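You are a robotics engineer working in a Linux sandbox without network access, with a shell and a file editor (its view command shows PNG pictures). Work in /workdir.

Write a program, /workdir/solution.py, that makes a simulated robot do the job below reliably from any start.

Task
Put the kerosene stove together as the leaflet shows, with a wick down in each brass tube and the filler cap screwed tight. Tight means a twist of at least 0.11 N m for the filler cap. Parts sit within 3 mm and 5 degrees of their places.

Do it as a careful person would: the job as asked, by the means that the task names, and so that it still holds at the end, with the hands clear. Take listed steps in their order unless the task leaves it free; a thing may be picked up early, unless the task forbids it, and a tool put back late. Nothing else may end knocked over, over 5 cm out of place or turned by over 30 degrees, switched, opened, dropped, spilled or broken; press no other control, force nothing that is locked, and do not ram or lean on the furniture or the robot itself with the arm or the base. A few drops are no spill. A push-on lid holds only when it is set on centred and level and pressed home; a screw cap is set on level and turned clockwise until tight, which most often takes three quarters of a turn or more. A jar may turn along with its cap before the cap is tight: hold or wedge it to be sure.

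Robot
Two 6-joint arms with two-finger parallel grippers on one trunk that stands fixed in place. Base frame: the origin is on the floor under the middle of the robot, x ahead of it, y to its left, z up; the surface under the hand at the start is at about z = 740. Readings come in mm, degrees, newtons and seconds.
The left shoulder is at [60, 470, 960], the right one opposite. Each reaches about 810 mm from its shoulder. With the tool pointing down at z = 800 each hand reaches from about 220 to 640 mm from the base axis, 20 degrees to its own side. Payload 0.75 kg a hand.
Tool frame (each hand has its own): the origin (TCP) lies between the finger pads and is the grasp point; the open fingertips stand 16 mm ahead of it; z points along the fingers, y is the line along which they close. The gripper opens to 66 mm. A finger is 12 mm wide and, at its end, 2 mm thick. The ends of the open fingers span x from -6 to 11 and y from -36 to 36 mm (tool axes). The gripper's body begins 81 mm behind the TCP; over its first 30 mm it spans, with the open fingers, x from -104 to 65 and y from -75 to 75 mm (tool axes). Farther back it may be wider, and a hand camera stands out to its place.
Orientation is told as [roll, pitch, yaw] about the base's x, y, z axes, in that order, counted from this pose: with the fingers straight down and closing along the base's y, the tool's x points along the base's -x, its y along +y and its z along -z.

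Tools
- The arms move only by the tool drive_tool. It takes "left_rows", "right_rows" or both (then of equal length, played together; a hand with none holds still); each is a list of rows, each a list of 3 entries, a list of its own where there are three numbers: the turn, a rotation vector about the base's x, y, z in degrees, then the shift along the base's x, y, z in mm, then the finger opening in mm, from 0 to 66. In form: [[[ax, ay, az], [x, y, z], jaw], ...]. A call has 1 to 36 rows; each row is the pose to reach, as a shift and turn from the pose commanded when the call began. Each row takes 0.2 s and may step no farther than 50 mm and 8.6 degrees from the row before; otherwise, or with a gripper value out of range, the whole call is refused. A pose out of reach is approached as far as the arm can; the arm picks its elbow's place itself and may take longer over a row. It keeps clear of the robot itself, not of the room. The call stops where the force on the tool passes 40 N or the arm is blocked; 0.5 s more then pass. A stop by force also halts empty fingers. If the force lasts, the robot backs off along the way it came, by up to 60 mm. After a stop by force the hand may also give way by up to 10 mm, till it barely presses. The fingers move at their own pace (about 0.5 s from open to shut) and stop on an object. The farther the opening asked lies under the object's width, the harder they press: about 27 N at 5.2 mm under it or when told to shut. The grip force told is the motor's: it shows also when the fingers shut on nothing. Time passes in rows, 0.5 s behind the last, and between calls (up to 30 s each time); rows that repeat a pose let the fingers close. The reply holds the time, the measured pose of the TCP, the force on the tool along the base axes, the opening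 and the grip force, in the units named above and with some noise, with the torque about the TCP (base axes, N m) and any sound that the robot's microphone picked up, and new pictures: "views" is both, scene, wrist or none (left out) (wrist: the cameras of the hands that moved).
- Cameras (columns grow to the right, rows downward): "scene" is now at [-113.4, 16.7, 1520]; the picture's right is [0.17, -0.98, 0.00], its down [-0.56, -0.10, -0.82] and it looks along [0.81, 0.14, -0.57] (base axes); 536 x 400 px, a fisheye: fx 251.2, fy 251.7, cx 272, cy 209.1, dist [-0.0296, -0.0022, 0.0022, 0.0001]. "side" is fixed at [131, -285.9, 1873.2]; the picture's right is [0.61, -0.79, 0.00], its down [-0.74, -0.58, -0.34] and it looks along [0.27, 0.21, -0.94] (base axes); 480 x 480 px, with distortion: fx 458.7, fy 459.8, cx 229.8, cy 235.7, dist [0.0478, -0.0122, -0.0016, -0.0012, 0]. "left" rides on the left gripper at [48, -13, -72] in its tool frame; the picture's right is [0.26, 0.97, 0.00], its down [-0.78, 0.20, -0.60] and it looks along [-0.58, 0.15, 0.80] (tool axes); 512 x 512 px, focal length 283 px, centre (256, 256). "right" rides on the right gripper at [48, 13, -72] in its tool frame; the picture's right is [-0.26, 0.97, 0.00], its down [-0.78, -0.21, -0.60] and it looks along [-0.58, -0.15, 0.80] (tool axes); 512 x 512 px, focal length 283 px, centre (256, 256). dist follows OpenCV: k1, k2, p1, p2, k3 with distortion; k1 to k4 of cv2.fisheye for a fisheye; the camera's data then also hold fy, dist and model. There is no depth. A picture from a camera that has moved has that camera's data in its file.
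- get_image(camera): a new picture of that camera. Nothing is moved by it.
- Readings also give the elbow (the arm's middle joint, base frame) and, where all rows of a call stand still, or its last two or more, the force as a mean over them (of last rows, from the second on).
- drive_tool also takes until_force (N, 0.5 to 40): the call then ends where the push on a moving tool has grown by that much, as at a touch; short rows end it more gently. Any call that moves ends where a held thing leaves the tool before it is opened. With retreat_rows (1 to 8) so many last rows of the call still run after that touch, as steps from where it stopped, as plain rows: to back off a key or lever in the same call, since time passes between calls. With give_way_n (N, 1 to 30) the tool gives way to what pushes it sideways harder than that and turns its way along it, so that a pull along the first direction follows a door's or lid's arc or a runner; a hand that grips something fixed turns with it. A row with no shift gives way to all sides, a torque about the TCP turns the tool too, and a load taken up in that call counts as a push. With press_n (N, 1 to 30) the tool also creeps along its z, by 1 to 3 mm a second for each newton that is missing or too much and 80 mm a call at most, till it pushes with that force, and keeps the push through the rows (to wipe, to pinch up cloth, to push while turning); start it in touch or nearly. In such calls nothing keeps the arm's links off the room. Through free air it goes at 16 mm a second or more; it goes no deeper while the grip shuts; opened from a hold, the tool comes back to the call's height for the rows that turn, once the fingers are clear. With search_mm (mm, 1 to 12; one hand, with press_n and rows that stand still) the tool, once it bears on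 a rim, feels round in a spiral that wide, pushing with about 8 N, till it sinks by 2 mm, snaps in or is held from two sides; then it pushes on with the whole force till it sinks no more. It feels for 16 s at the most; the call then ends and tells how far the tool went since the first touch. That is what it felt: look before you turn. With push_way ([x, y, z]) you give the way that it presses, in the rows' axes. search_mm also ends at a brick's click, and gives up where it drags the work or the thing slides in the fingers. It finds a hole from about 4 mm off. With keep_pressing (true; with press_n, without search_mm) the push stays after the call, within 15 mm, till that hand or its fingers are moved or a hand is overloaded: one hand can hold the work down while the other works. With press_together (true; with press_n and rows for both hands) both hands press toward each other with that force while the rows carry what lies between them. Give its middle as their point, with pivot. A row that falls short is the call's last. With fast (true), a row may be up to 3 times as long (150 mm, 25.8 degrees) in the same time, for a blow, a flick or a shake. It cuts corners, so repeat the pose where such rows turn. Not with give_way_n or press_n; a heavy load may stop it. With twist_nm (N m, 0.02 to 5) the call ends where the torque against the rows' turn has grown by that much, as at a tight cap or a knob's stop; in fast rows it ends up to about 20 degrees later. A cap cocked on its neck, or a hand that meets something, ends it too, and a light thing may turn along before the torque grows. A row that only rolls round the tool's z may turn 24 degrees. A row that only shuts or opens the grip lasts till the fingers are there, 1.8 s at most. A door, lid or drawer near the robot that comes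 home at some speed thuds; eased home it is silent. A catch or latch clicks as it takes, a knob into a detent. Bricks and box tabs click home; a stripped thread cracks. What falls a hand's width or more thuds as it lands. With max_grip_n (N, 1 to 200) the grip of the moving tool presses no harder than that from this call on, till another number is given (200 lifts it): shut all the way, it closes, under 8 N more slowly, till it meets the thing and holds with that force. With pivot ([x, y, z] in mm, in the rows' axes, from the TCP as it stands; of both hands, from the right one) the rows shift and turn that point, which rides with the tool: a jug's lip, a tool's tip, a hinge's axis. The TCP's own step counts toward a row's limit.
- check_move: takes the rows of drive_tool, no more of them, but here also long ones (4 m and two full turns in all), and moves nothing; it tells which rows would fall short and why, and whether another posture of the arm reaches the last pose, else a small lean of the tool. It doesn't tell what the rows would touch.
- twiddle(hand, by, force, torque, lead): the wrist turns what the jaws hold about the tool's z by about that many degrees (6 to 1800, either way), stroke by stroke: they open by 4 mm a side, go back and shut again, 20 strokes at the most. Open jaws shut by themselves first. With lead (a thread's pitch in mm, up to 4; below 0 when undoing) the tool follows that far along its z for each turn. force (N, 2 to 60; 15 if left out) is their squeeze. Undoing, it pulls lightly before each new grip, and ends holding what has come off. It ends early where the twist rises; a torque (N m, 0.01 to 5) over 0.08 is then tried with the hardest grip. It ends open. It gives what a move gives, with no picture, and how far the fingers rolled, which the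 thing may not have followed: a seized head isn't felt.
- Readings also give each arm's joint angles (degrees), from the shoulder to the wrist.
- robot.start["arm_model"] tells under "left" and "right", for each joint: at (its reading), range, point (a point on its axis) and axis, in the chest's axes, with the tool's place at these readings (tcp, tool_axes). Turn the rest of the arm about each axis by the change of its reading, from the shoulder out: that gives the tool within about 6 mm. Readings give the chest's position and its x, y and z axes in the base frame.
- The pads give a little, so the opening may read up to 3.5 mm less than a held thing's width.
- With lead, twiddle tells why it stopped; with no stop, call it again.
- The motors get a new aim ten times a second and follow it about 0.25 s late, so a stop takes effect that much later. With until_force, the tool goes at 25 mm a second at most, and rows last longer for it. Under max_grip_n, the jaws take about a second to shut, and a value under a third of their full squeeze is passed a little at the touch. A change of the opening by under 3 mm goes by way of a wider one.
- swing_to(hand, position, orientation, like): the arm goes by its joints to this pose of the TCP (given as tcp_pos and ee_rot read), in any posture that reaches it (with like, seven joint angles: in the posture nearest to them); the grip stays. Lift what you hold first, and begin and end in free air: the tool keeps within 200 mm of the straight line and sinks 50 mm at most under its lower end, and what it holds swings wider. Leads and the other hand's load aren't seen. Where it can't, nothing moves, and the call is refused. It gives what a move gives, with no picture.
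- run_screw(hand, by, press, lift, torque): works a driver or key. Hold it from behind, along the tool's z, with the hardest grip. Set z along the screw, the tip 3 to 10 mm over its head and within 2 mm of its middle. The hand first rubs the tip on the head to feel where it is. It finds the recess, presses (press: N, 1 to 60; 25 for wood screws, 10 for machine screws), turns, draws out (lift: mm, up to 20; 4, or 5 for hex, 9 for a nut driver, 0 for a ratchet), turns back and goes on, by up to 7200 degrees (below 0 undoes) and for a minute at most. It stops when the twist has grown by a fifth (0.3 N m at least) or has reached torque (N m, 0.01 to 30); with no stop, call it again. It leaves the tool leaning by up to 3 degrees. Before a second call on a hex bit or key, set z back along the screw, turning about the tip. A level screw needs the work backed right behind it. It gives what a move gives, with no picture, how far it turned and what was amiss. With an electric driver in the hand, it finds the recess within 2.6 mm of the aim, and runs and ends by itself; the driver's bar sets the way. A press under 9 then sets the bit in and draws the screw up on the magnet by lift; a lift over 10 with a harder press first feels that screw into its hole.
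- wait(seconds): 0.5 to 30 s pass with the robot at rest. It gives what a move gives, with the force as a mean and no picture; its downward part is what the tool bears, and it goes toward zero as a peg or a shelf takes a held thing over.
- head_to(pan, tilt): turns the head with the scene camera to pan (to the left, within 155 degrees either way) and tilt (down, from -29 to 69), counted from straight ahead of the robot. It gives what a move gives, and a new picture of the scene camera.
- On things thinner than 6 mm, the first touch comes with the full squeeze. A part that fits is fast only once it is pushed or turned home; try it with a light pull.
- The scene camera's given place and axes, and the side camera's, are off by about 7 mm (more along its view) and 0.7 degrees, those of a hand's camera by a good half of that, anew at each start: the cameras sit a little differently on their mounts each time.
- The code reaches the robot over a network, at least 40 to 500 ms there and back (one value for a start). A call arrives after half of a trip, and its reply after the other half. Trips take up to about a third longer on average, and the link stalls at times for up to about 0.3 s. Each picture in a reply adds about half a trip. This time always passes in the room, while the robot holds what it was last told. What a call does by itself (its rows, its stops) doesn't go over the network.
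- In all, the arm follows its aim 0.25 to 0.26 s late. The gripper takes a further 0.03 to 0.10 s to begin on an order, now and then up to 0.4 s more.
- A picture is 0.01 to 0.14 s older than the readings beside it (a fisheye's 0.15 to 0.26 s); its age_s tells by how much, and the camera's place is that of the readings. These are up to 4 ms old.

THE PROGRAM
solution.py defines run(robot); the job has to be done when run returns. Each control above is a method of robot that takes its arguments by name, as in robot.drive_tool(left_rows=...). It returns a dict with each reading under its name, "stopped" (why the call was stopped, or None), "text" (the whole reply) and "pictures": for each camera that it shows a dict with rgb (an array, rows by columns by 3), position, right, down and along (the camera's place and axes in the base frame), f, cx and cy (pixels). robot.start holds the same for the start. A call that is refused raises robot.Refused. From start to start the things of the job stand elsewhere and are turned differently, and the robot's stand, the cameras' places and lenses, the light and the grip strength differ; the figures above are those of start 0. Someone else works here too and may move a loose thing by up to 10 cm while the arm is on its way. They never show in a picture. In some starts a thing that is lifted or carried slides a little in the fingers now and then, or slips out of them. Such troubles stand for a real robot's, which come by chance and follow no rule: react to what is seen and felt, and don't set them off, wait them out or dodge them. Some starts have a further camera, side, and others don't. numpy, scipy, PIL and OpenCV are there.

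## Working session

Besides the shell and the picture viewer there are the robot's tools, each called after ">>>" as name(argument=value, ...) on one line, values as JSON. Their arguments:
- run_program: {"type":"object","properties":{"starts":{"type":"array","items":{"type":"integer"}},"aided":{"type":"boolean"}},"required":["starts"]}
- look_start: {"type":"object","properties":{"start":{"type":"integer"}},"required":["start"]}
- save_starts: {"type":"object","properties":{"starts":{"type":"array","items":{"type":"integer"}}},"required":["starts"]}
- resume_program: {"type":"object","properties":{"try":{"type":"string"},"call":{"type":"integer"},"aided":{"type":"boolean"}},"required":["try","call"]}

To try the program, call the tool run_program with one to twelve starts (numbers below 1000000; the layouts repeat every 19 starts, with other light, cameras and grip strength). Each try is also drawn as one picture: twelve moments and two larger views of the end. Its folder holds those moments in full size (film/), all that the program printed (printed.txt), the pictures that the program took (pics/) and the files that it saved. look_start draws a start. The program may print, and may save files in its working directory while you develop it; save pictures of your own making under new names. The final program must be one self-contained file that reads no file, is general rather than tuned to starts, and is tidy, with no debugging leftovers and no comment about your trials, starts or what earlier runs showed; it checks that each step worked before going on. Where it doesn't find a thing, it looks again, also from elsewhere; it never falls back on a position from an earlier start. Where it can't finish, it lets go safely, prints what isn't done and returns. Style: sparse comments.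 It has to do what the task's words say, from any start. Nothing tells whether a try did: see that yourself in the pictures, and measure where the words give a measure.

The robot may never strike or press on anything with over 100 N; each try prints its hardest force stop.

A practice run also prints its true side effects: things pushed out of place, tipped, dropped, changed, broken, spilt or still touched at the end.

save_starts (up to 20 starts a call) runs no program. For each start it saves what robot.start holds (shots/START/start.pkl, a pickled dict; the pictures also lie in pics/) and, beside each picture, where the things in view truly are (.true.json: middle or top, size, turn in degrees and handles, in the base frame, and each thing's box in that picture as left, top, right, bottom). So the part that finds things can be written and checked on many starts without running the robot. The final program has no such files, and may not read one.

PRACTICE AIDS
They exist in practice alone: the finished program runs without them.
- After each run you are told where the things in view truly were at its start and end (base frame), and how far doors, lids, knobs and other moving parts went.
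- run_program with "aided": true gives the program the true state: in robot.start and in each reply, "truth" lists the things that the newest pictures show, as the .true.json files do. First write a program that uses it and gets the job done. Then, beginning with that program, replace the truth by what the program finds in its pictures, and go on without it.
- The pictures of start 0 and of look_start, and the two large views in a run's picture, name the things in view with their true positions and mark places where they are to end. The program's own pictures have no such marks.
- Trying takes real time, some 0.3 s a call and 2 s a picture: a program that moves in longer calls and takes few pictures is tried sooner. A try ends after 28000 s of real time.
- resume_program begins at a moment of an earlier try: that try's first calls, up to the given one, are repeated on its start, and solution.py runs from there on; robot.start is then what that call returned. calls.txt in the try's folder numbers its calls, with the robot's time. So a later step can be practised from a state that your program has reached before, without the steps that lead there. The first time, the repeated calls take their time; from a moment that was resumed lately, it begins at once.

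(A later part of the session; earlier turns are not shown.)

>>> run_program(starts=[3,9,12,26,30,31,32,33,34,35,36,37], aided=true)

```text
start 3: the program ran to its end; ended at 1586 s after 669 calls; force stops 0; side effects: none; picture: runs/023_start3/film.png
truly, at the start (base frame, mm): stove tank middle [545.0, -99.0, 841.0], turned -86.0 degrees; stove wick middle [352.0, 142.0, 774.0], turned -108.0 degrees; stove wick middle [340.0, 108.0, 774.0], turned -108.0 degrees; stove wick middle [329.0, 74.0, 774.0], turned -108.0 degrees; stove wick middle [389.0, 130.0, 774.0], turned -108.0 degrees; stove wick middle [378.0, 96.0, 774.0], turned -108.0 degrees; stove wick middle [367.0, 62.0, 774.0], turned -108.0 degrees; narrow pierced sleeve middle [362.0, -192.0, 776.0], turned 170.0 degrees; wide pierced sleeve middle [463.0, 316.0, 778.0], turned -102.0 degrees; heat shield middle [583.0, 144.0, 786.0], turned -8.0 degrees; pan support middle [523.0, -413.0, 751.0], turned 35.0 degrees; filler cap middle [368.0, 235.0, 748.0], turned 52.0 degrees; wick block middle [359.0, 102.0, 753.0], turned -108.0 degrees
truly, at the end (base frame, mm): stove tank middle [543.0, -99.0, 841.0], turned -86.0 degrees; stove wick middle [571.0, -80.0, 840.0], turned -147.0 degrees; stove wick middle [512.0, -84.0, 840.0], turned -126.0 degrees; stove wick middle [515.0, -118.0, 840.0], turned -117.0 degrees; stove wick middle [541.0, -65.0, 840.0], turned -136.0 degrees; stove wick middle [574.0, -114.0, 840.0], turned -139.0 degrees; stove wick middle [545.0, -133.0, 840.0], turned -135.0 degrees; narrow pierced sleeve middle [542.0, -99.0, 868.0], turned 124.0 degrees; wide pierced sleeve middle [543.0, -99.0, 870.0], turned -46.0 degrees; heat shield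 middle [543.0, -100.0, 878.0], turned -56.0 degrees; pan support middle [535.0, -89.0, 941.0], turned 34.0 degrees; filler cap middle [451.0, -105.0, 807.0], turned -24.0 degrees; tube cap middle [394.0, 486.0, 755.0], turned -90.0 degrees; steaming tube middle [505.0, 560.0, 802.0], turned -90.0 degrees; tube cap middle [382.0, 578.0, 755.0], turned -90.0 degrees; tube cap middle [370.0, 670.0, 755.0], turned -90.0 degrees
The stove is put together.

start 9: the program ran to its end; ended at 1684 s after 608 calls; force stops 0; side effects: none; picture: runs/023_start9/film.png
truly, at the start (base frame, mm): stove tank middle [501.0, -93.0, 841.0], turned -178.0 degrees; stove wick middle [404.0, 178.0, 774.0], turned -92.0 degrees; stove wick middle [403.0, 142.0, 774.0], turned -92.0 degrees; stove wick middle [401.0, 106.0, 774.0], turned -92.0 degrees; stove wick middle [444.0, 176.0, 774.0], turned -92.0 degrees; stove wick middle [443.0, 140.0, 774.0], turned -92.0 degrees; stove wick middle [441.0, 104.0, 774.0], turned -92.0 degrees; narrow pierced sleeve middle [317.0, 1.0, 776.0], turned -74.0 degrees; wide pierced sleeve middle [507.0, 351.0, 778.0], turned 158.0 degrees; heat shield middle [576.0, 160.0, 786.0], turned -86.0 degrees; pan support middle [572.0, -382.0, 751.0], turned -93.0 degrees; filler cap middle [449.0, 244.0, 748.0], turned -114.0 degrees; wick block middle [423.0, 141.0, 753.0], turned -92.0 degrees
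truly, at the end (base frame, mm): stove tank middle [499.0, -92.0, 841.0], turned -177.0 degrees; stove wick middle [480.0, -63.0, 840.0], turned -88.0 degrees; stove wick middle [466.0, -94.0, 840.0], turned -129.0 degrees; stove wick middle [533.0, -90.0, 840.0], turned -97.0 degrees; stove wick middle [514.0, -62.0, 840.0], turned -78.0 degrees; stove wick middle [484.0, -122.0, 840.0], turned -148.0 degrees; stove wick middle [518.0, -120.0, 840.0], turned -158.0 degrees; narrow pierced sleeve middle [499.0, -93.0, 868.0], turned -91.0 degrees; wide pierced sleeve middle [500.0, -92.0, 870.0], turned 128.0 degrees; heat shield middle [499.0, -91.0, 878.0], turned -93.0 degrees; pan support middle [487.0, -87.0, 941.0], turned 63.0 degrees; filler cap middle [494.0, 0.0, 807.0], turned -101.0 degrees; steaming tube middle [505.0, 560.0, 802.0], turned -90.0 degrees; tube cap middle [394.0, 486.0, 755.0], turned -90.0 degrees; tube cap middle [382.0, 578.0, 755.0], turned -90.0 degrees; tube cap middle [370.0, 670.0, 755.0], turned -90.0 degrees
The stove is put together.

start 12: the program ran to its end; ended at 1842 s after 674 calls; force stops 0; side effects: none; picture: runs/023_start12/film.png
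truly, at the start (base frame, mm): stove tank middle [507.0, 17.0, 841.0], turned -87.0 degrees; stove wick middle [325.0, 323.0, 774.0], turned -89.0 degrees; stove wick middle [326.0, 287.0, 774.0], turned -89.0 degrees; stove wick middle [326.0, 251.0, 774.0], turned -89.0 degrees; stove wick middle [365.0, 324.0, 774.0], turned -89.0 degrees; stove wick middle [366.0, 288.0, 774.0], turned -89.0 degrees; stove wick middle [366.0, 252.0, 774.0], turned -89.0 degrees; narrow pierced sleeve middle [330.0, -78.0, 776.0], turned -95.0 degrees; wide pierced sleeve middle [522.0, 455.0, 778.0], turned -92.0 degrees; heat shield middle [515.0, 254.0, 786.0], turned -114.0 degrees; pan support middle [431.0, -249.0, 751.0], turned -168.0 degrees; filler cap middle [274.0, 187.0, 748.0], turned 153.0 degrees; wick block middle [346.0, 288.0, 753.0], turned -89.0 degrees; steaming tube middle [455.0, 660.0, 802.0], turned -90.0 degrees; tube cap middle [344.0, 586.0, 755.0], turned -90.0 degrees; steaming tube middle [560.0, 630.0, 802.0], turned -90.0 degrees
truly, at the end (base frame, mm): stove tank middle [505.0, 19.0, 841.0], turned -89.0 degrees; stove wick middle [504.0, 53.0, 840.0], turned -40.0 degrees; stove wick middle [506.0, -14.0, 840.0], turned -64.0 degrees; stove wick middle [477.0, 1.0, 840.0], turned -148.0 degrees; stove wick middle [535.0, 3.0, 840.0], turned -58.0 degrees; stove wick middle [534.0, 37.0, 840.0], turned -30.0 degrees; stove wick middle [475.0, 36.0, 840.0], turned -19.0 degrees; narrow pierced sleeve middle [505.0, 19.0, 868.0], turned -89.0 degrees; wide pierced sleeve middle [505.0, 19.0, 870.0], turned 178.0 degrees; heat shield middle [505.0, 20.0, 878.0], turned -81.0 degrees; pan support middle [517.0, 20.0, 941.0], turned -89.0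 degrees; filler cap middle [413.0, 17.0, 807.0], turned -127.0 degrees; tube cap middle [344.0, 586.0, 755.0], turned -90.0 degrees; steaming tube middle [455.0, 660.0, 802.0], turned -90.0 degrees; tube cap middle [332.0, 678.0, 755.0], turned -90.0 degrees; steaming tube middle [560.0, 630.0, 802.0], turned -90.0 degrees
Trouble: the narrow sleeve is not where it was
Trouble: the narrow sleeve is not where it was
Trouble: the narrow sleeve does not go down into its place
The stove is put together.

start 26: the program ran to its end; ended at 1532 s after 600 calls; force stops 0; side effects: none; picture: runs/023_start26/film.png
truly, at the start (base frame, mm): stove tank middle [542.0, -93.0, 841.0], turned -84.0 degrees; stove wick middle [451.0, 235.0, 774.0], turned -117.0 degrees; stove wick middle [435.0, 203.0, 774.0], turned -117.0 degrees; stove wick middle [418.0, 171.0, 774.0], turned -117.0 degrees; stove wick middle [487.0, 217.0, 774.0], turned -117.0 degrees; stove wick middle [470.0, 185.0, 774.0], turned -117.0 degrees; stove wick middle [454.0, 153.0, 774.0], turned -117.0 degrees; narrow pierced sleeve middle [355.0, 40.0, 776.0], turned -27.0 degrees; wide pierced sleeve middle [635.0, 262.0, 778.0], turned 12.0 degrees; heat shield middle [610.0, 125.0, 786.0], turned -90.0 degrees; pan support middle [540.0, -354.0, 751.0], turned 18.0 degrees; filler cap middle [368.0, -210.0, 748.0], turned 116.0 degrees; wick block middle [452.0, 194.0, 753.0], turned -117.0 degrees; tube cap middle [394.0, 486.0, 755.0], turned -90.0 degrees; steaming tube middle [505.0, 560.0, 802.0], turned -90.0 degrees
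truly, at the end (base frame, mm): stove tank middle [503.0, -51.0, 841.0], turned -101.0 degrees; stove wick middle [478.0, -28.0, 840.0], turned -73.0 degrees; stove wick middle [497.0, -84.0, 840.0], turned -106.0 degrees; stove wick middle [535.0, -39.0, 840.0], turned -169.0 degrees; stove wick middle [470.0, -61.0, 840.0], turned -109.0 degrees; stove wick middle [528.0, -73.0, 840.0], turned 158.0 degrees; stove wick middle [510.0, -17.0, 840.0], turned 19.0 degrees; narrow pierced sleeve middle [503.0, -50.0, 868.0], turned -49.0 degrees; wide pierced sleeve middle [502.0, -51.0, 870.0], turned -60.0 degrees; heat shield middle [503.0, -50.0, 878.0], turned -115.0 degrees; pan support middle [494.0, -60.0, 941.0], turned 139.0 degrees; filler cap middle [413.0, -33.0, 808.0], turned 124.0 degrees; tube cap middle [382.0, 578.0, 755.0], turned -90.0 degrees; tube cap middle [394.0, 486.0, 755.0], turned -90.0 degrees; steaming tube middle [505.0, 560.0, 802.0], turned -90.0 degrees; tube cap middle [370.0, 670.0, 755.0], turned -90.0 degrees
Trouble: the heat shield is not where it was
The stove is put together.

start 30: the program ran to its end; ended at 1581 s after 622 calls; force stops 0; side effects: none; picture: runs/023_start30/film.png
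truly, at the start (base frame, mm): stove tank middle [497.0, 29.0, 841.0], turned -83.0 degrees; stove wick middle [299.0, 315.0, 774.0], turned -109.0 degrees; stove wick middle [288.0, 281.0, 774.0], turned -109.0 degrees; stove wick middle [276.0, 247.0, 774.0], turned -109.0 degrees; stove wick middle [337.0, 302.0, 774.0], turned -109.0 degrees; stove wick middle [325.0, 268.0, 774.0], turned -109.0 degrees; stove wick middle [314.0, 234.0, 774.0], turned -109.0 degrees; narrow pierced sleeve middle [301.0, -115.0, 776.0], turned -28.0 degrees; wide pierced sleeve middle [365.0, 474.0, 778.0], turned -72.0 degrees; heat shield middle [502.0, 270.0, 786.0], turned 72.0 degrees; pan support middle [398.0, -280.0, 751.0], turned 1.0 degrees; filler cap middle [293.0, 57.0, 748.0], turned 42.0 degrees; wick block middle [307.0, 274.0, 753.0], turned -109.0 degrees; tube cap middle [344.0, 586.0, 755.0], turned -90.0 degrees; steaming tube middle [455.0, 660.0, 802.0], turned -90.0 degrees; steaming tube middle [560.0, 630.0, 802.0], turned -90.0 degrees
truly, at the end (base frame, mm): stove tank middle [497.0, 29.0, 841.0], turned -83.0 degrees; stove wick middle [469.0, 9.0, 840.0], turned -164.0 degrees; stove wick middle [501.0, -4.0, 840.0], turned -164.0 degrees; stove wick middle [524.0, 50.0, 840.0], turned -122.0 degrees; stove wick middle [493.0, 63.0, 840.0], turned -72.0 degrees; stove wick middle [466.0, 42.0, 840.0], turned -143.0 degrees; stove wick middle [528.0, 15.0, 840.0], turned -151.0 degrees; narrow pierced sleeve middle [497.0, 29.0, 868.0], turned -1.0 degrees; wide pierced sleeve middle [496.0, 29.0, 870.0], turned -156.0 degrees; heat shield middle [496.0, 29.0, 878.0], turned 6.0 degrees; pan support middle [491.0, 18.0, 941.0], turned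 157.0 degrees; filler cap middle [405.0, 18.0, 807.0], turned 85.0 degrees; tube cap middle [344.0, 586.0, 755.0], turned -90.0 degrees; steaming tube middle [455.0, 660.0, 802.0], turned -90.0 degrees; tube cap middle [332.0, 678.0, 755.0], turned -90.0 degrees; steaming tube middle [560.0, 630.0, 802.0], turned -90.0 degrees
The stove is put together.

start 31: the program ran to its end; ended at 1360 s after 516 calls; force stops 0; side effects: none; picture: runs/023_start31/film.png
truly, at the start (base frame, mm): stove tank middle [507.0, 18.0, 841.0], turned -87.0 degrees; stove wick middle [325.0, 324.0, 774.0], turned -89.0 degrees; stove wick middle [326.0, 288.0, 774.0], turned -89.0 degrees; stove wick middle [326.0, 252.0, 774.0], turned -89.0 degrees; stove wick middle [365.0, 324.0, 774.0], turned -89.0 degrees; stove wick middle [366.0, 288.0, 774.0], turned -89.0 degrees; stove wick middle [366.0, 253.0, 774.0], turned -89.0 degrees; narrow pierced sleeve middle [330.0, -78.0, 776.0], turned -95.0 degrees; wide pierced sleeve middle [522.0, 456.0, 778.0], turned -92.0 degrees; heat shield middle [515.0, 254.0, 786.0], turned -114.0 degrees; pan support middle [431.0, -249.0, 751.0], turned -168.0 degrees; filler cap middle [274.0, 187.0, 748.0], turned 153.0 degrees; wick block middle [346.0, 288.0, 753.0], turned -89.0 degrees; leaflet middle [739.0, 20.0, 873.0], turned -90.0 degrees
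truly, at the end (base frame, mm): stove tank middle [506.0, 20.0, 841.0], turned -89.0 degrees; stove wick middle [476.0, 36.0, 840.0], turned -126.0 degrees; stove wick middle [535.0, 3.0, 840.0], turned -139.0 degrees; stove wick middle [535.0, 37.0, 840.0], turned -30.0 degrees; stove wick middle [506.0, -15.0, 840.0], turned -140.0 degrees; stove wick middle [505.0, 53.0, 840.0], turned -41.0 degrees; stove wick middle [476.0, 2.0, 840.0], turned -161.0 degrees; narrow pierced sleeve middle [330.0, -78.0, 776.0], turned -95.0 degrees; wide pierced sleeve middle [522.0, 456.0, 778.0], turned -92.0 degrees; heat shield middle [515.0, 254.0, 786.0], turned -114.0 degrees; pan support middle [431.0, -249.0, 751.0], turned -168.0 degrees; filler cap middle [414.0, 18.0, 807.0], turned -114.0 degrees; tube cap middle [344.0, 586.0, 755.0], turned -90.0 degrees; steaming tube middle [455.0, 660.0, 802.0], turned -90.0 degrees; tube cap middle [332.0, 678.0, 755.0], turned -90.0 degrees; steaming tube middle [560.0, 630.0, 802.0], turned -90.0 degrees
Trouble: the narrow sleeve is not where it was
Trouble: the narrow sleeve is not where it was
Trouble: the narrow sleeve is not where it was
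Trouble: the narrow sleeve is not where it was
Trouble: the narrow sleeve is not where it was
Trouble: the narrow sleeve is not where it was
Trouble: the narrow sleeve is not where it was
Trouble: the narrow sleeve is not where it was
Not done: put in the narrow sleeve; put in the wide sleeve; put in the heat shield; put in the pan support

start 32: the program ran to its end; ended at 1882 s after 662 calls; force stops 0; side effects: none; picture: runs/023_start32/film.png
truly, at the start (base frame, mm): stove tank middle [567.0, -18.0, 841.0], turned -93.0 degrees; stove wick middle [460.0, 269.0, 774.0], turned -127.0 degrees; stove wick middle [439.0, 240.0, 774.0], turned -127.0 degrees; stove wick middle [417.0, 211.0, 774.0], turned -127.0 degrees; stove wick middle [492.0, 245.0, 774.0], turned -127.0 degrees; stove wick middle [471.0, 216.0, 774.0], turned -127.0 degrees; stove wick middle [449.0, 187.0, 774.0], turned -127.0 degrees; narrow pierced sleeve middle [370.0, -254.0, 776.0], turned 67.0 degrees; wide pierced sleeve middle [469.0, 380.0, 778.0], turned -127.0 degrees; heat shield middle [619.0, 201.0, 786.0], turned 61.0 degrees; pan support middle [610.0, -279.0, 751.0], turned 10.0 degrees; filler cap middle [369.0, -19.0, 748.0], turned -100.0 degrees; wick block middle [455.0, 228.0, 753.0], turned -127.0 degrees; tube cap middle [444.0, 536.0, 755.0], turned -90.0 degrees
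truly, at the end (base frame, mm): stove tank middle [520.0, 25.0, 841.0], turned -117.0 degrees; stove wick middle [554.0, 27.0, 840.0], turned 175.0 degrees; stove wick middle [536.0, 55.0, 840.0], turned -147.0 degrees; stove wick middle [487.0, 23.0, 840.0], turned 175.0 degrees; stove wick middle [504.0, -5.0, 840.0], turned -74.0 degrees; stove wick middle [539.0, -4.0, 840.0], turned 138.0 degrees; stove wick middle [502.0, 54.0, 840.0], turned 157.0 degrees; narrow pierced sleeve middle [519.0, 26.0, 868.0], turned 82.0 degrees; wide pierced sleeve middle [513.0, 281.0, 792.0], turned -136.0 degrees; heat shield middle [621.0, 200.0, 786.0], turned 61.0 degrees; pan support middle [610.0, -279.0, 751.0], turned 10.0 degrees; filler cap middle [438.0, 68.0, 807.0], turned -167.0 degrees; tube cap middle [444.0, 536.0, 755.0], turned -90.0 degrees; tube cap middle [432.0, 628.0, 755.0], turned -90.0 degrees; steaming tube middle [555.0, 610.0, 802.0], turned -90.0 degrees; tube cap middle [420.0, 720.0, 755.0], turned -90.0 degrees
Trouble: the narrow sleeve does not go down into its place
Trouble: the left arm was stopped: stopped in row 11 (left hand): the held thing left the tool; the commanded pose is now the measured one
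Trouble: the wide sleeve is nowhere to be seen
Trouble: the wide sleeve is nowhere to be seen
Not done: put in the wide sleeve; put in the heat shield; put in the pan support

start 33: the program ran to its end; ended at 1503 s after 595 calls; force stops 0; side effects: none; picture: runs/023_start33/film.png
truly, at the start (base frame, mm): stove tank middle [451.0, -37.0, 841.0], turned -88.0 degrees; stove wick middle [303.0, 196.0, 774.0], turned -63.0 degrees; stove wick middle [320.0, 164.0, 774.0], turned -63.0 degrees; stove wick middle [336.0, 132.0, 774.0], turned -63.0 degrees; stove wick middle [339.0, 215.0, 774.0], turned -63.0 degrees; stove wick middle [355.0, 182.0, 774.0], turned -63.0 degrees; stove wick middle [372.0, 150.0, 774.0], turned -63.0 degrees; narrow pierced sleeve middle [283.0, -12.0, 776.0], turned 17.0 degrees; wide pierced sleeve middle [518.0, 328.0, 778.0], turned -12.0 degrees; heat shield middle [499.0, 187.0, 786.0], turned -88.0 degrees; pan support middle [479.0, -300.0, 751.0], turned 55.0 degrees; filler cap middle [284.0, 67.0, 748.0], turned 110.0 degrees; wick block middle [338.0, 173.0, 753.0], turned -63.0 degrees; tube cap middle [344.0, 536.0, 755.0], turned -90.0 degrees
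truly, at the end (base frame, mm): stove tank middle [446.0, -39.0, 841.0], turned -88.0 degrees; stove wick middle [475.0, -21.0, 840.0], turned -63.0 degrees; stove wick middle [417.0, -57.0, 840.0], turned -38.0 degrees; stove wick middle [416.0, -23.0, 840.0], turned -106.0 degrees; stove wick middle [477.0, -55.0, 840.0], turned -7.0 degrees; stove wick middle [445.0, -4.0, 840.0], turned -27.0 degrees; stove wick middle [448.0, -73.0, 840.0], turned -26.0 degrees; narrow pierced sleeve middle [446.0, -39.0, 868.0], turned 9.0 degrees; wide pierced sleeve middle [446.0, -38.0, 870.0], turned -22.0 degrees; heat shield middle [445.0, -39.0, 878.0], turned -148.0 degrees; pan support middle [440.0, -50.0, 941.0], turned 152.0 degrees; filler cap middle [354.0, -43.0, 807.0], turned 46.0 degrees; steaming tube middle [455.0, 610.0, 802.0], turned -90.0 degrees; tube cap middle [344.0, 536.0, 755.0], turned -90.0 degrees; tube cap middle [332.0, 628.0, 755.0], turned -90.0 degrees; steaming tube middle [560.0, 580.0, 802.0], turned -90.0 degrees
Trouble: the wick does not go down into its place
Trouble: the narrow sleeve does not go down into its place
Trouble: the narrow sleeve does not go down into its place
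The stove is put together.

start 34: the program ran to its end; ended at 1358 s after 540 calls; force stops 0; side effects: none; picture: runs/023_start34/film.png
truly, at the start (base frame, mm): stove tank middle [418.0, -77.0, 841.0], turned -86.0 degrees; stove wick middle [323.0, 180.0, 774.0], turned -117.0 degrees; stove wick middle [307.0, 148.0, 774.0], turned -117.0 degrees; stove wick middle [291.0, 116.0, 774.0], turned -117.0 degrees; stove wick middle [359.0, 162.0, 774.0], turned -117.0 degrees; stove wick middle [343.0, 130.0, 774.0], turned -117.0 degrees; stove wick middle [327.0, 98.0, 774.0], turned -117.0 degrees; narrow pierced sleeve middle [404.0, -257.0, 776.0], turned -60.0 degrees; wide pierced sleeve middle [448.0, 253.0, 778.0], turned 87.0 degrees; heat shield middle [510.0, 125.0, 786.0], turned -90.0 degrees; pan support middle [502.0, -412.0, 751.0], turned 173.0 degrees; filler cap middle [305.0, -380.0, 748.0], turned -1.0 degrees; wick block middle [325.0, 139.0, 753.0], turned -117.0 degrees; leaflet middle [689.0, -80.0, 873.0], turned -90.0 degrees; tube cap middle [294.0, 486.0, 755.0], turned -90.0 degrees
truly, at the end (base frame, mm): stove tank middle [419.0, -86.0, 841.0], turned -81.0 degrees; stove wick middle [393.0, -108.0, 840.0], turned -161.0 degrees; stove wick middle [446.0, -65.0, 840.0], turned -134.0 degrees; stove wick middle [451.0, -99.0, 840.0], turned -153.0 degrees; stove wick middle [387.0, -73.0, 840.0], turned -170.0 degrees; stove wick middle [424.0, -120.0, 840.0], turned 171.0 degrees; stove wick middle [414.0, -53.0, 840.0], turned -132.0 degrees; narrow pierced sleeve middle [420.0, -86.0, 868.0], turned -61.0 degrees; wide pierced sleeve middle [418.0, -86.0, 870.0], turned 4.0 degrees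; heat shield middle [419.0, -86.0, 878.0], turned -57.0 degrees; pan support middle [414.0, -98.0, 941.0], turned 159.0 degrees; filler cap middle [328.0, -100.0, 807.0], turned -7.0 degrees; steaming tube middle [405.0, 560.0, 802.0], turned -90.0 degrees; steaming tube middle [510.0, 530.0, 802.0], turned -90.0 degrees; tube cap middle [294.0, 486.0, 755.0], turned -90.0 degrees; tube cap middle [282.0, 578.0, 755.0], turned -90.0 degrees
Trouble: no clear way for the left arm
The stove is put together.

start 35: the program ran to its end; ended at 1533 s after 664 calls; force stops 0; side effects: none; picture: runs/023_start35/film.png
truly, at the start (base frame, mm): stove tank middle [478.0, -130.0, 841.0], turned 89.0 degrees; stove wick middle [282.0, 109.0, 774.0], turned -91.0 degrees; stove wick middle [281.0, 73.0, 774.0], turned -91.0 degrees; stove wick middle [281.0, 37.0, 774.0], turned -91.0 degrees; stove wick middle [322.0, 108.0, 774.0], turned -91.0 degrees; stove wick middle [321.0, 72.0, 774.0], turned -91.0 degrees; stove wick middle [321.0, 36.0, 774.0], turned -91.0 degrees; narrow pierced sleeve middle [310.0, -130.0, 776.0], turned -107.0 degrees; wide pierced sleeve middle [448.0, 253.0, 778.0], turned -72.0 degrees; heat shield middle [658.0, 183.0, 786.0], turned -90.0 degrees; pan support middle [479.0, -390.0, 751.0], turned -135.0 degrees; filler cap middle [451.0, 33.0, 748.0], turned -158.0 degrees; wick block middle [301.0, 73.0, 753.0], turned -91.0 degrees; tube cap middle [344.0, 436.0, 755.0], turned -90.0 degrees; steaming tube middle [455.0, 510.0, 802.0], turned -90.0 degrees; steaming tube middle [560.0, 480.0, 802.0], turned -90.0 degrees
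truly, at the end (base frame, mm): stove tank middle [482.0, -115.0, 841.0], turned 100.0 degrees; stove wick middle [282.0, 109.0, 774.0], turned -91.0 degrees; stove wick middle [281.0, 73.0, 774.0], turned -91.0 degrees; stove wick middle [281.0, 37.0, 774.0], turned -91.0 degrees; stove wick middle [322.0, 108.0, 774.0], turned -91.0 degrees; stove wick middle [321.0, 72.0, 774.0], turned -91.0 degrees; stove wick middle [321.0, 36.0, 774.0], turned -91.0 degrees; narrow pierced sleeve middle [310.0, -130.0, 776.0], turned -107.0 degrees; wide pierced sleeve middle [448.0, 253.0, 778.0], turned -72.0 degrees; heat shield middle [658.0, 183.0, 786.0], turned -90.0 degrees; pan support middle [479.0, -390.0, 751.0], turned -135.0 degrees; filler cap middle [451.0, 33.0, 748.0], turned -158.0 degrees; steaming tube middle [455.0, 510.0, 802.0], turned -90.0 degrees; tube cap middle [332.0, 528.0, 755.0], turned -90.0 degrees; tube cap middle [344.0, 436.0, 755.0], turned -90.0 degrees; tube cap middle [320.0, 620.0, 755.0], turned -90.0 degrees
Not done: screw the filler cap tight; put in the wicks; put in the narrow sleeve; put in the wide sleeve; put in the heat shield; put in the pan support

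start 36: the program ran to its end; ended at 1578 s after 628 calls; force stops 0; side effects: none; picture: runs/023_start36/film.png
truly, at the start (base frame, mm): stove tank middle [497.0, -62.0, 841.0], turned 91.0 degrees; stove wick middle [317.0, 201.0, 774.0], turned -101.0 degrees; stove wick middle [311.0, 165.0, 774.0], turned -101.0 degrees; stove wick middle [304.0, 130.0, 774.0], turned -101.0 degrees; stove wick middle [357.0, 193.0, 774.0], turned -101.0 degrees; stove wick middle [350.0, 158.0, 774.0], turned -101.0 degrees; stove wick middle [343.0, 122.0, 774.0], turned -101.0 degrees; narrow pierced sleeve middle [303.0, -228.0, 776.0], turned 120.0 degrees; wide pierced sleeve middle [545.0, 384.0, 778.0], turned -84.0 degrees; heat shield middle [529.0, 165.0, 786.0], turned 112.0 degrees; pan support middle [479.0, -331.0, 751.0], turned -65.0 degrees; filler cap middle [298.0, -41.0, 748.0], turned -85.0 degrees; wick block middle [330.0, 162.0, 753.0], turned -101.0 degrees; tube cap middle [344.0, 536.0, 755.0], turned -90.0 degrees
truly, at the end (base frame, mm): stove tank middle [434.0, -123.0, 841.0], turned 54.0 degrees; stove wick middle [414.0, -151.0, 840.0], turned -171.0 degrees; stove wick middle [399.0, -119.0, 840.0], turned -140.0 degrees; stove wick middle [468.0, -126.0, 840.0], turned -125.0 degrees; stove wick middle [453.0, -95.0, 840.0], turned -88.0 degrees; stove wick middle [420.0, -92.0, 840.0], turned -123.0 degrees; stove wick middle [447.0, -154.0, 840.0], turned -155.0 degrees; narrow pierced sleeve middle [434.0, -122.0, 868.0], turned 125.0 degrees; wide pierced sleeve middle [433.0, -122.0, 870.0], turned -148.0 degrees; heat shield middle [448.0, 72.0, 786.0], turned 92.0 degrees; pan support middle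 [479.0, -331.0, 751.0], turned -65.0 degrees; filler cap middle [508.0, -177.0, 807.0], turned -150.0 degrees; wick block middle [328.0, 160.0, 753.0], turned -99.0 degrees; leaflet middle [737.0, -30.0, 873.0], turned -90.0 degrees
Trouble: the wick does not go down into its place
Trouble: the wick does not go down into its place
Trouble: no clear way for the left arm
Trouble: no clear way for the left arm
Trouble: no clear way for the left arm
Trouble: no clear way for the left arm
Trouble: no clear way for the left arm
Trouble: no clear way for the left arm
Trouble: no clear way for the left arm
Trouble: no clear way for the left arm
Not done: put in the heat shield; put in the pan support

start 37: the program ran to its end; ended at 1277 s after 429 calls; force stops 0; side effects: stove wick0 on the floor; stove wick3 on the floor; picture: runs/023_start37/film.png
truly, at the start (base frame, mm): stove tank middle [576.0, -24.0, 841.0], turned -89.0 degrees; stove wick middle [487.0, 233.0, 774.0], turned -94.0 degrees; stove wick middle [484.0, 197.0, 774.0], turned -94.0 degrees; stove wick middle [482.0, 161.0, 774.0], turned -94.0 degrees; stove wick middle [527.0, 230.0, 774.0], turned -94.0 degrees; stove wick middle [524.0, 194.0, 774.0], turned -94.0 degrees; stove wick middle [522.0, 158.0, 774.0], turned -94.0 degrees; narrow pierced sleeve middle [407.0, 57.0, 776.0], turned 119.0 degrees; wide pierced sleeve middle [547.0, 348.0, 778.0], turned 40.0 degrees; heat shield middle [634.0, 175.0, 786.0], turned -90.0 degrees; pan support middle [534.0, -330.0, 751.0], turned -84.0 degrees; filler cap middle [422.0, -128.0, 748.0], turned 94.0 degrees; wick block middle [504.0, 195.0, 753.0], turned -94.0 degrees; tube cap middle [444.0, 536.0, 755.0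], turned -90.0 degrees; steaming tube middle [555.0, 610.0, 802.0], turned -90.0 degrees; tube cap middle [432.0, 628.0, 755.0], turned -90.0 degrees
truly, at the end (base frame, mm): stove tank middle [551.0, -28.0, 841.0], turned -111.0 degrees; stove wick middle [301.0, 51.0, 28.0], turned -130.0 degrees; stove wick middle [564.0, 3.0, 840.0], turned -118.0 degrees; stove wick middle [538.0, -60.0, 840.0], turned -120.0 degrees; stove wick middle [312.0, 20.0, 5.0], turned -163.0 degrees; stove wick middle [530.0, -2.0, 840.0], turned -142.0 degrees; stove wick middle [517.0, -33.0, 840.0], turned -129.0 degrees; narrow pierced sleeve middle [407.0, 57.0, 776.0], turned 119.0 degrees; wide pierced sleeve middle [547.0, 348.0, 778.0], turned 40.0 degrees; heat shield middle [634.0, 175.0, 786.0], turned -90.0 degrees; pan support middle [534.0, -330.0, 751.0], turned -84.0 degrees; filler cap middle [465.0, 5.0, 807.0], turned 27.0 degrees; tube cap middle [444.0, 536.0, 755.0], turned -90.0 degrees; tube cap middle [432.0, 628.0, 755.0], turned -90.0 degrees; steaming tube middle [555.0, 610.0, 802.0], turned -90.0 degrees; tube cap middle [420.0, 720.0, 755.0], turned -90.0 degrees
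Trouble: the wick is not where it was
Trouble: the wick is not where it was
Trouble: the wick is out of reach
Trouble: the wick is out of reach
Trouble: the wick is out of reach
Trouble: the wick is out of reach
Trouble: the wick is out of reach
Trouble: the wick is out of reach
Not done: put in the wicks; put in the narrow sleeve; put in the wide sleeve; put in the heat shield; put in the pan support
```

```bash
cd /workdir; grep -vE '^\[[0-9]+\]   (see|jaw)' runs/023_start37/log.txt | sed 's/  */ /g; s/\[ /[/g' | awk '{n=substr($1,2)+0; if(n>190)print}' | cut -c1-200 | head -90
```

```text
[194] stopped: stopped in row 2 (right hand): the torque grew by the amount asked; the commanded pose is now the measured one
[198] = check_seat true [484.0, -98.0, 807.0] y50.0 t0 z[799.0, 815.0]
[198] TOW [29.2 -16.9 72. ] [left]
[215] TRUTH moved stove tank [576. -96. 841.] [551. -28. 841.] -89.0 -111.0 0
[215] TRUTH moved filler cap [484. -98. 807.] [465. 5. 807.] 50.0 27.0 0
[215] = recognize True [546.7 -29.5 740. ] y158 true [551.0, -28.0, 841.0] y-111.0 t0 z[740.0, 942.0]
[215] TAKE wick <1.38 left t45 a270>
[227] SET_IN left [0. 33.7 72. ] 250
[231] = watch [-49.3 -102.6 78.2] t34 y114
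[233] = gauge op 8.1 F[-1.9 2.6 1.7] pad [0. -0.6 47.6] tilt 45.2 lean 0.4 [533.9 -62.1 870.5] true [538.0, -60.0, 898.0] y-108.0 t0 z[870.0, 926.0]
[237] = gauge op 8.1 F[3.8 -5.6 -0.3] pad [-0.1 -0.3 47.9] tilt 44.8 lean 0.2 [533.9 -62.9 849.8] true [538.0, -60.0, 877.0] y-108.0 t0 z[849.0, 905.0]
[246] = gauge op 8.1 F[-1.1 2.2 -0.6] pad [-0.1 -0.2 47.9] tilt 44.8 lean 0.2 [534.4 -61.7 833.8] true [538.0, -59.0, 861.0] y-108.0 t0 z[833.0, 889.0]
[249] = check_seat true [538.0, -60.0, 840.0] y-120.0 t0 z[812.0, 868.0]
[249] TAKE wick <1.39 left t45 a270>
[262] SET_IN left [-0. -33.7 72. ] 280
[266] = watch [-19.3 -132.8 90.4] t35 y100
[268] = gauge op 8.5 F[0.7 -0.9 0.5] pad [-0.2 0.3 47.3] tilt 45.1 lean 0.6 [559.1 2.5 867.3] true [563.0, 5.0, 895.0] y-121.0 t1 z[867.0, 923.0]
[271] = gauge op 8.2 F[-1.5 1.4 0.7] pad [-0.2 0.3 47.2] tilt 44.9 lean 0.3 [560.5 0.8 853.3] true [564.0, 3.0, 880.0] y-121.0 t0 z[852.0, 908.0]
[280] = gauge op 8.2 F[-1.4 2.4 -0.3] pad [-0.2 0.3 47.1] tilt 44.8 lean 0.3 [559.5 1.7 832.3] true [563.0, 4.0, 859.0] y-121.0 t0 z[831.0, 887.0]
[283] = check_seat true [564.0, 3.0, 840.0] y-118.0 t0 z[812.0, 868.0]
[283] TAKE wick <0.80 left t45 a270>
[294] SET_IN left [29.2 16.8 72. ] 250
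[298] = watch [-42.5 -107.7 77.9] t34 y115
[300] = gauge op 8.2 F[-1.7 2. 0.8] pad [0. -0.2 47.5] tilt 44.9 lean 0.6 [514.1 -33.3 866.5] true [518.0, -32.0, 894.0] y-131.0 t0 z[866.0, 922.0]
[303] = gauge op 8.2 F[0.5 -1.3 0.9] pad [-0.1 -0.1 47.3] tilt 44.7 lean 0.4 [514.5 -35.8 852. ] true [518.0, -34.0, 879.0] y-131.0 t0 z[851.0, 907.0]
[311] = gauge op 8.2 F[-0.1 0.2 0.4] pad [-0.1 -0.2 47.3] tilt 44.7 lean 0.2 [513.2 -35. 832.5] true [517.0, -33.0, 859.0] y-131.0 t0 z[831.0, 887.0]
[314] = check_seat true [517.0, -33.0, 840.0] y-129.0 t0 z[812.0, 868.0]
[314] TAKE wick <0.76 left t35 a290>
[326] SET_IN left [29.2 -16.9 72. ] 240
[330] = watch [-47.7 -128.7 92.8] t35 y107
[332] = gauge op 8.6 F[1.6 -1.8 0.7] pad [0.2 -0.6 47.6] tilt 34.9 lean 0.4 [526.3 -2. 867.7] true [529.0, 0.0, 895.0] y-141.0 t0 z[867.0, 923.0]
[336] = gauge op 8.5 F[-1.1 0.9 0.3] pad [0.1 -0.6 47.3] tilt 35.1 lean 0.2 [526.3 -4. 851.7] true [529.0, -2.0, 879.0] y-141.0 t0 z[851.0, 907.0]
[341] = gauge op 8.5 F[-0.6 0.5 1.4] pad [0.1 -0.6 47.4] tilt 35.1 lean 0.1 [525.8 -3.5 832.5] true [529.0, -1.0, 859.0] y-141.0 t0 z[831.0, 887.0]
[344] = check_seat true [530.0, -2.0, 840.0] y-142.0 t0 z[812.0, 868.0]
[344] TAKE wick <0.97 left t0 a250>
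[354] SET_ASIDE left [300. 50. 740.]
[356] = watch [-180.9 -90.6 134.1] t35 y95
[358] = gauge op 8.2 F[-0.2 -1. 1.5] pad [-0.8 0.1 49.1] tilt 0.6 lean 0.5 [299.4 50.8 773.4] true [301.0, 50.0, 802.0] y-131.0 t1 z[774.0, 830.0]
[361] = gauge op 8.2 F[-0.7 1.7 1.4] pad [-0.8 0.1 49.3] tilt 0.8 lean 0.5 [299.6 51.1 748.8] true [301.0, 51.0, 777.0] y-131.0 t0 z[749.0, 805.0]
[366] = gauge op 8.2 F[-0.2 0.2 0. ] pad [-0.8 -0. 49.1] tilt 0.9 lean 0.3 [299.9 50.6 738.1] true [301.0, 50.0, 766.0] y-131.0 t0 z[738.0, 794.0]
[367] text: heard: thud
[368] TAKE wick <0.87 right t45 a50>
[375] TROUBLE in take the wick is not where it was
[375] RECOVER
[376] FIND wick
[381] = recognize True [390.6 41.8 740. ] y0 true [301.0, 50.0, 28.0] y-131.0 t0 z[0.0, 56.0]
[381] TAKE wick <1.05 left t0 a250>
[395] SET_ASIDE left [300. 50. 740.]
[397] = watch [-180.9 -90.7 133.3] t35 y95
[399] = gauge op 8.6 F[0.4 1.3 0. ] pad [-0.8 -0.2 49.7] tilt 0.2 lean 0.1 [300.9 50.1 776.1] true [301.0, 50.0, 28.0] y-131.0 t0 z[0.0, 56.0]
[403] = gauge op 8.6 F[2.3 -2.3 -0.7] pad [-0.8 -0.2 49.8] tilt 0.3 lean 0.4 [300.1 50.9 748.1] true [301.0, 50.0, 28.0] y-131.0 t0 z[0.0, 56.0]
[412] = gauge op 8.6 F[-2.1 3.5 1. ] pad [-0.8 -0.3 49.6] tilt 0.3 lean 0.3 [299.4 51.2 738.2] true [301.0, 50.0, 28.0] y-131.0 t0 z[0.0, 56.0]
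[413] text: heard: thud
[414] TAKE wick <0.87 right t45 a50>
[419] TRUTH wick [312.0, 20.0, 5.0] -163.0 90
[421] TROUBLE in take the wick is not where it was
[421] RECOVER
[422] FIND wick
[427] = recognize True [391.2 41.7 740. ] y0 true [312.0, 20.0, 5.0] y-163.0 t90 z[-2.0, 11.0]
[427] RECOVER
[428] RECOVER
[428] RECOVER
[428] RECOVER
[428] RECOVER
[429] END cpu 172 turned 1170 1276.8
```

```bash
cd /workdir; grep -vE '^\[[0-9]+\]   (see|jaw)' runs/023_start35/log.txt | sed 's/  */ /g; s/\[ /[/g' | cut -c1-150 | sed -n '18,40p'; echo; grep -E 'narrow' runs/023_start31/log.txt | sed 's/  */ /g; s/\[ /[/g' | cut -c1-150 | head -40
```

```text
[33] CALIBRATE left
[40] = calibrate_mount True [0.2 -0.1 -0.2 1.2 -1.3 -7.5]
[42] TOW [91.2 0. 65. ] [left]
[62] = recognize True [486.6 -114.2 740. ] y6 true [487.0, -124.0, 841.0] y95.0 t0 z[740.0, 942.0]
[62] TOW [91.2 0. 65. ] [left]
[78] = recognize True [488.6 -112.7 740. ] y7 true [489.0, -122.0, 841.0] y96.0 t0 z[740.0, 942.0]
[78] TOW [91.2 0. 65. ] [left]
[93] = recognize True [490.1 -111.5 740. ] y8 true [490.0, -121.0, 841.0] y97.0 t0 z[740.0, 942.0]
[93] TOW [91.2 0. 65. ] [left]
[109] = recognize True [493.8 -109.3 740. ] y10 true [494.0, -119.0, 841.0] y99.0 t0 z[740.0, 942.0]
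[109] TOW [91.2 0. 65. ] [left]
[126] TRUTH moved stove tank [494. -119. 841.] [473. -116. 841.] 99.0 92.0 0
[126] = recognize True [473.2 -106.8 740. ] y3 true [473.0, -116.0, 841.0] y92.0 t0 z[740.0, 942.0]
[126] TOW [91.2 0. 65. ] [left]
[141] = recognize True [473.2 -107. 740. ] y3 true [474.0, -116.0, 841.0] y92.0 t0 z[740.0, 942.0]
[141] TOW [91.2 0. 65. ] [left]
[155] = recognize True [473.6 -106.9 740. ] y3 true [474.0, -116.0, 841.0] y92.0 t0 z[740.0, 942.0]
[155] TOW [91.2 0. 65. ] [left]
[172] = recognize True [473.7 -107.1 740. ] y4 true [474.0, -116.0, 841.0] y92.0 t0 z[740.0, 942.0]
[172] TOW [91.2 0. 65. ] [left]
[186] = recognize True [473.8 -107. 740. ] y4 true [474.0, -116.0, 841.0] y93.0 t0 z[740.0, 942.0]
[186] TOW [91.2 0. 65. ] [left]
[200] = recognize True [473.8 -107.3 740. ] y4 true [475.0, -116.0, 841.0] y93.0 t0 z[740.0, 942.0]

[17] FIND narrow sleeve .
[20] see narrow sleeve ok 0.73/0 n77 [-0.1 -0.2 -0.3 4.5 -7.6 -0.4]
[35] see narrow sleeve ok 0.61/1 n83 [0. -0.1 -0.1 0.8 1.6 -0.9]
[39] see narrow sleeve ok 0.55/1 n44 [-0.1 -0.1 0.1 1.2 -1.1 0.1]
[439] TAKE narrow sleeve <0.60 left t35 a280>
[444] see narrow sleeve NO 0.28/1 n66 [-0. -0. -0. 0.5 0.5 -0.6]
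[444] see narrow sleeve NO 0.27/0 n66 [-0. -0. -0. 0.5 0.6 -0.5]
[444] TROUBLE in take the narrow sleeve is not where it was
[445] FIND narrow sleeve
[449] see narrow sleeve ok 0.72/1 n79 [0. -0.1 -0. 11.5 -8.7 0. ]
[449] TAKE narrow sleeve <0.60 left t35 a280>
[454] see narrow sleeve NO 0.24/1 n66 [-0. -0. -0. 1.4 0.4 -0.5]
[454] see narrow sleeve NO 0.24/1 n66 [-0. -0. -0. 1.5 0.4 -0.5]
[454] TROUBLE in take the narrow sleeve is not where it was
[455] FIND narrow sleeve
[459] see narrow sleeve ok 0.72/1 n78 [-0. -0.1 -0. 11.9 -8.8 -0. ]
[459] TAKE narrow sleeve <0.60 left t35 a280>
[464] see narrow sleeve NO 0.25/1 n70 [-0. 0. -0. 1.4 0.6 -0.4]
[464] see narrow sleeve NO 0.25/0 n70 [-0. 0. -0. 1.4 0.6 -0.4]
[464] TROUBLE in take the narrow sleeve is not where it was
[465] FIND narrow sleeve
[469] see narrow sleeve ok 0.71/1 n77 [-0. -0.1 -0. 11.2 -8.8 -0. ]
[469] TAKE narrow sleeve <0.60 left t35 a280>
[474] see narrow sleeve NO 0.22/1 n66 [-0. 0. -0. 1.4 0.6 -0.3]
[474] see narrow sleeve NO 0.22/0 n66 [-0. -0. -0. 1.4 0.6 -0.4]
[474] TROUBLE in take the narrow sleeve is not where it was
[475] FIND narrow sleeve
[479] see narrow sleeve ok 0.71/1 n78 [-0. -0.1 -0. 11. -8.4 0. ]
[479] TAKE narrow sleeve <0.60 left t35 a280>
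[484] see narrow sleeve NO 0.24/2 n67 [-0. -0. -0. 1.9 0.7 -0.4]
[484] see narrow sleeve NO 0.24/1 n67 [-0. -0. -0. 2. 0.8 -0.5]
[484] TROUBLE in take the narrow sleeve is not where it was
[485] FIND narrow sleeve
[489] see narrow sleeve ok 0.71/1 n77 [-0. -0.1 -0. 11.2 -8.5 -0. ]
[489] TAKE narrow sleeve <0.60 left t35 a280>
[494] see narrow sleeve NO 0.25/2 n66 [-0. -0. -0. 1.3 0.8 -0.5]
[494] see narrow sleeve NO 0.25/1 n66 [-0. -0. -0. 1.4 0.9 -0.5]
[494] TROUBLE in take the narrow sleeve is not where it was
[495] FIND narrow sleeve
[499] see narrow sleeve ok 0.71/1 n78 [-0. -0.1 -0. 11. -8.5 0. ]
```

```bash
cd /workdir; cat dev/vv.py | head -20; python3 dev/vv.py 023_start31 2 444 449; cp tmp/m.png tmp/m0.png; python3 dev/vv.py 023_start37 2 366 375; ls runs/023_start37/film
```

```text
# python3 dev/vv.py run cols n n n ...  (overlay pictures; 'r12' = raw picture of call 12)
import sys,cv2,numpy as np,glob
run=sys.argv[1]; cols=int(sys.argv[2]); ims=[]
for n in sys.argv[3:]:
    crop=None
    if ':' in n: n,c=n.split(':'); crop=[int(x) for x in c.split(',')]
    im=cv2.imread(f'/workdir/runs/{run}/v{int(n):04d}.jpg')
    if crop: x,y,w=crop; im=im[y:y+w,x:x+w]
    s=min(1500//cols,640); ims.append(cv2.resize(im,(s,s),interpolation=cv2.INTER_AREA if im.shape[0]>s else cv2.INTER_CUBIC))
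while len(ims)%cols: ims.append(0*ims[0])
cv2.imwrite('/workdir/tmp/m.png',np.vstack([np.hstack(ims[r:r+cols]) for r in range(0,len(ims),cols)]))
00_0s.png
01_48s.png
02_96s.png
03_145s.png
04_223s.png
05_318s.png
06_445s.png
07_624s.png
08_857s.png
09_1011s.png
10_1170s.png
11_1277s.png
```

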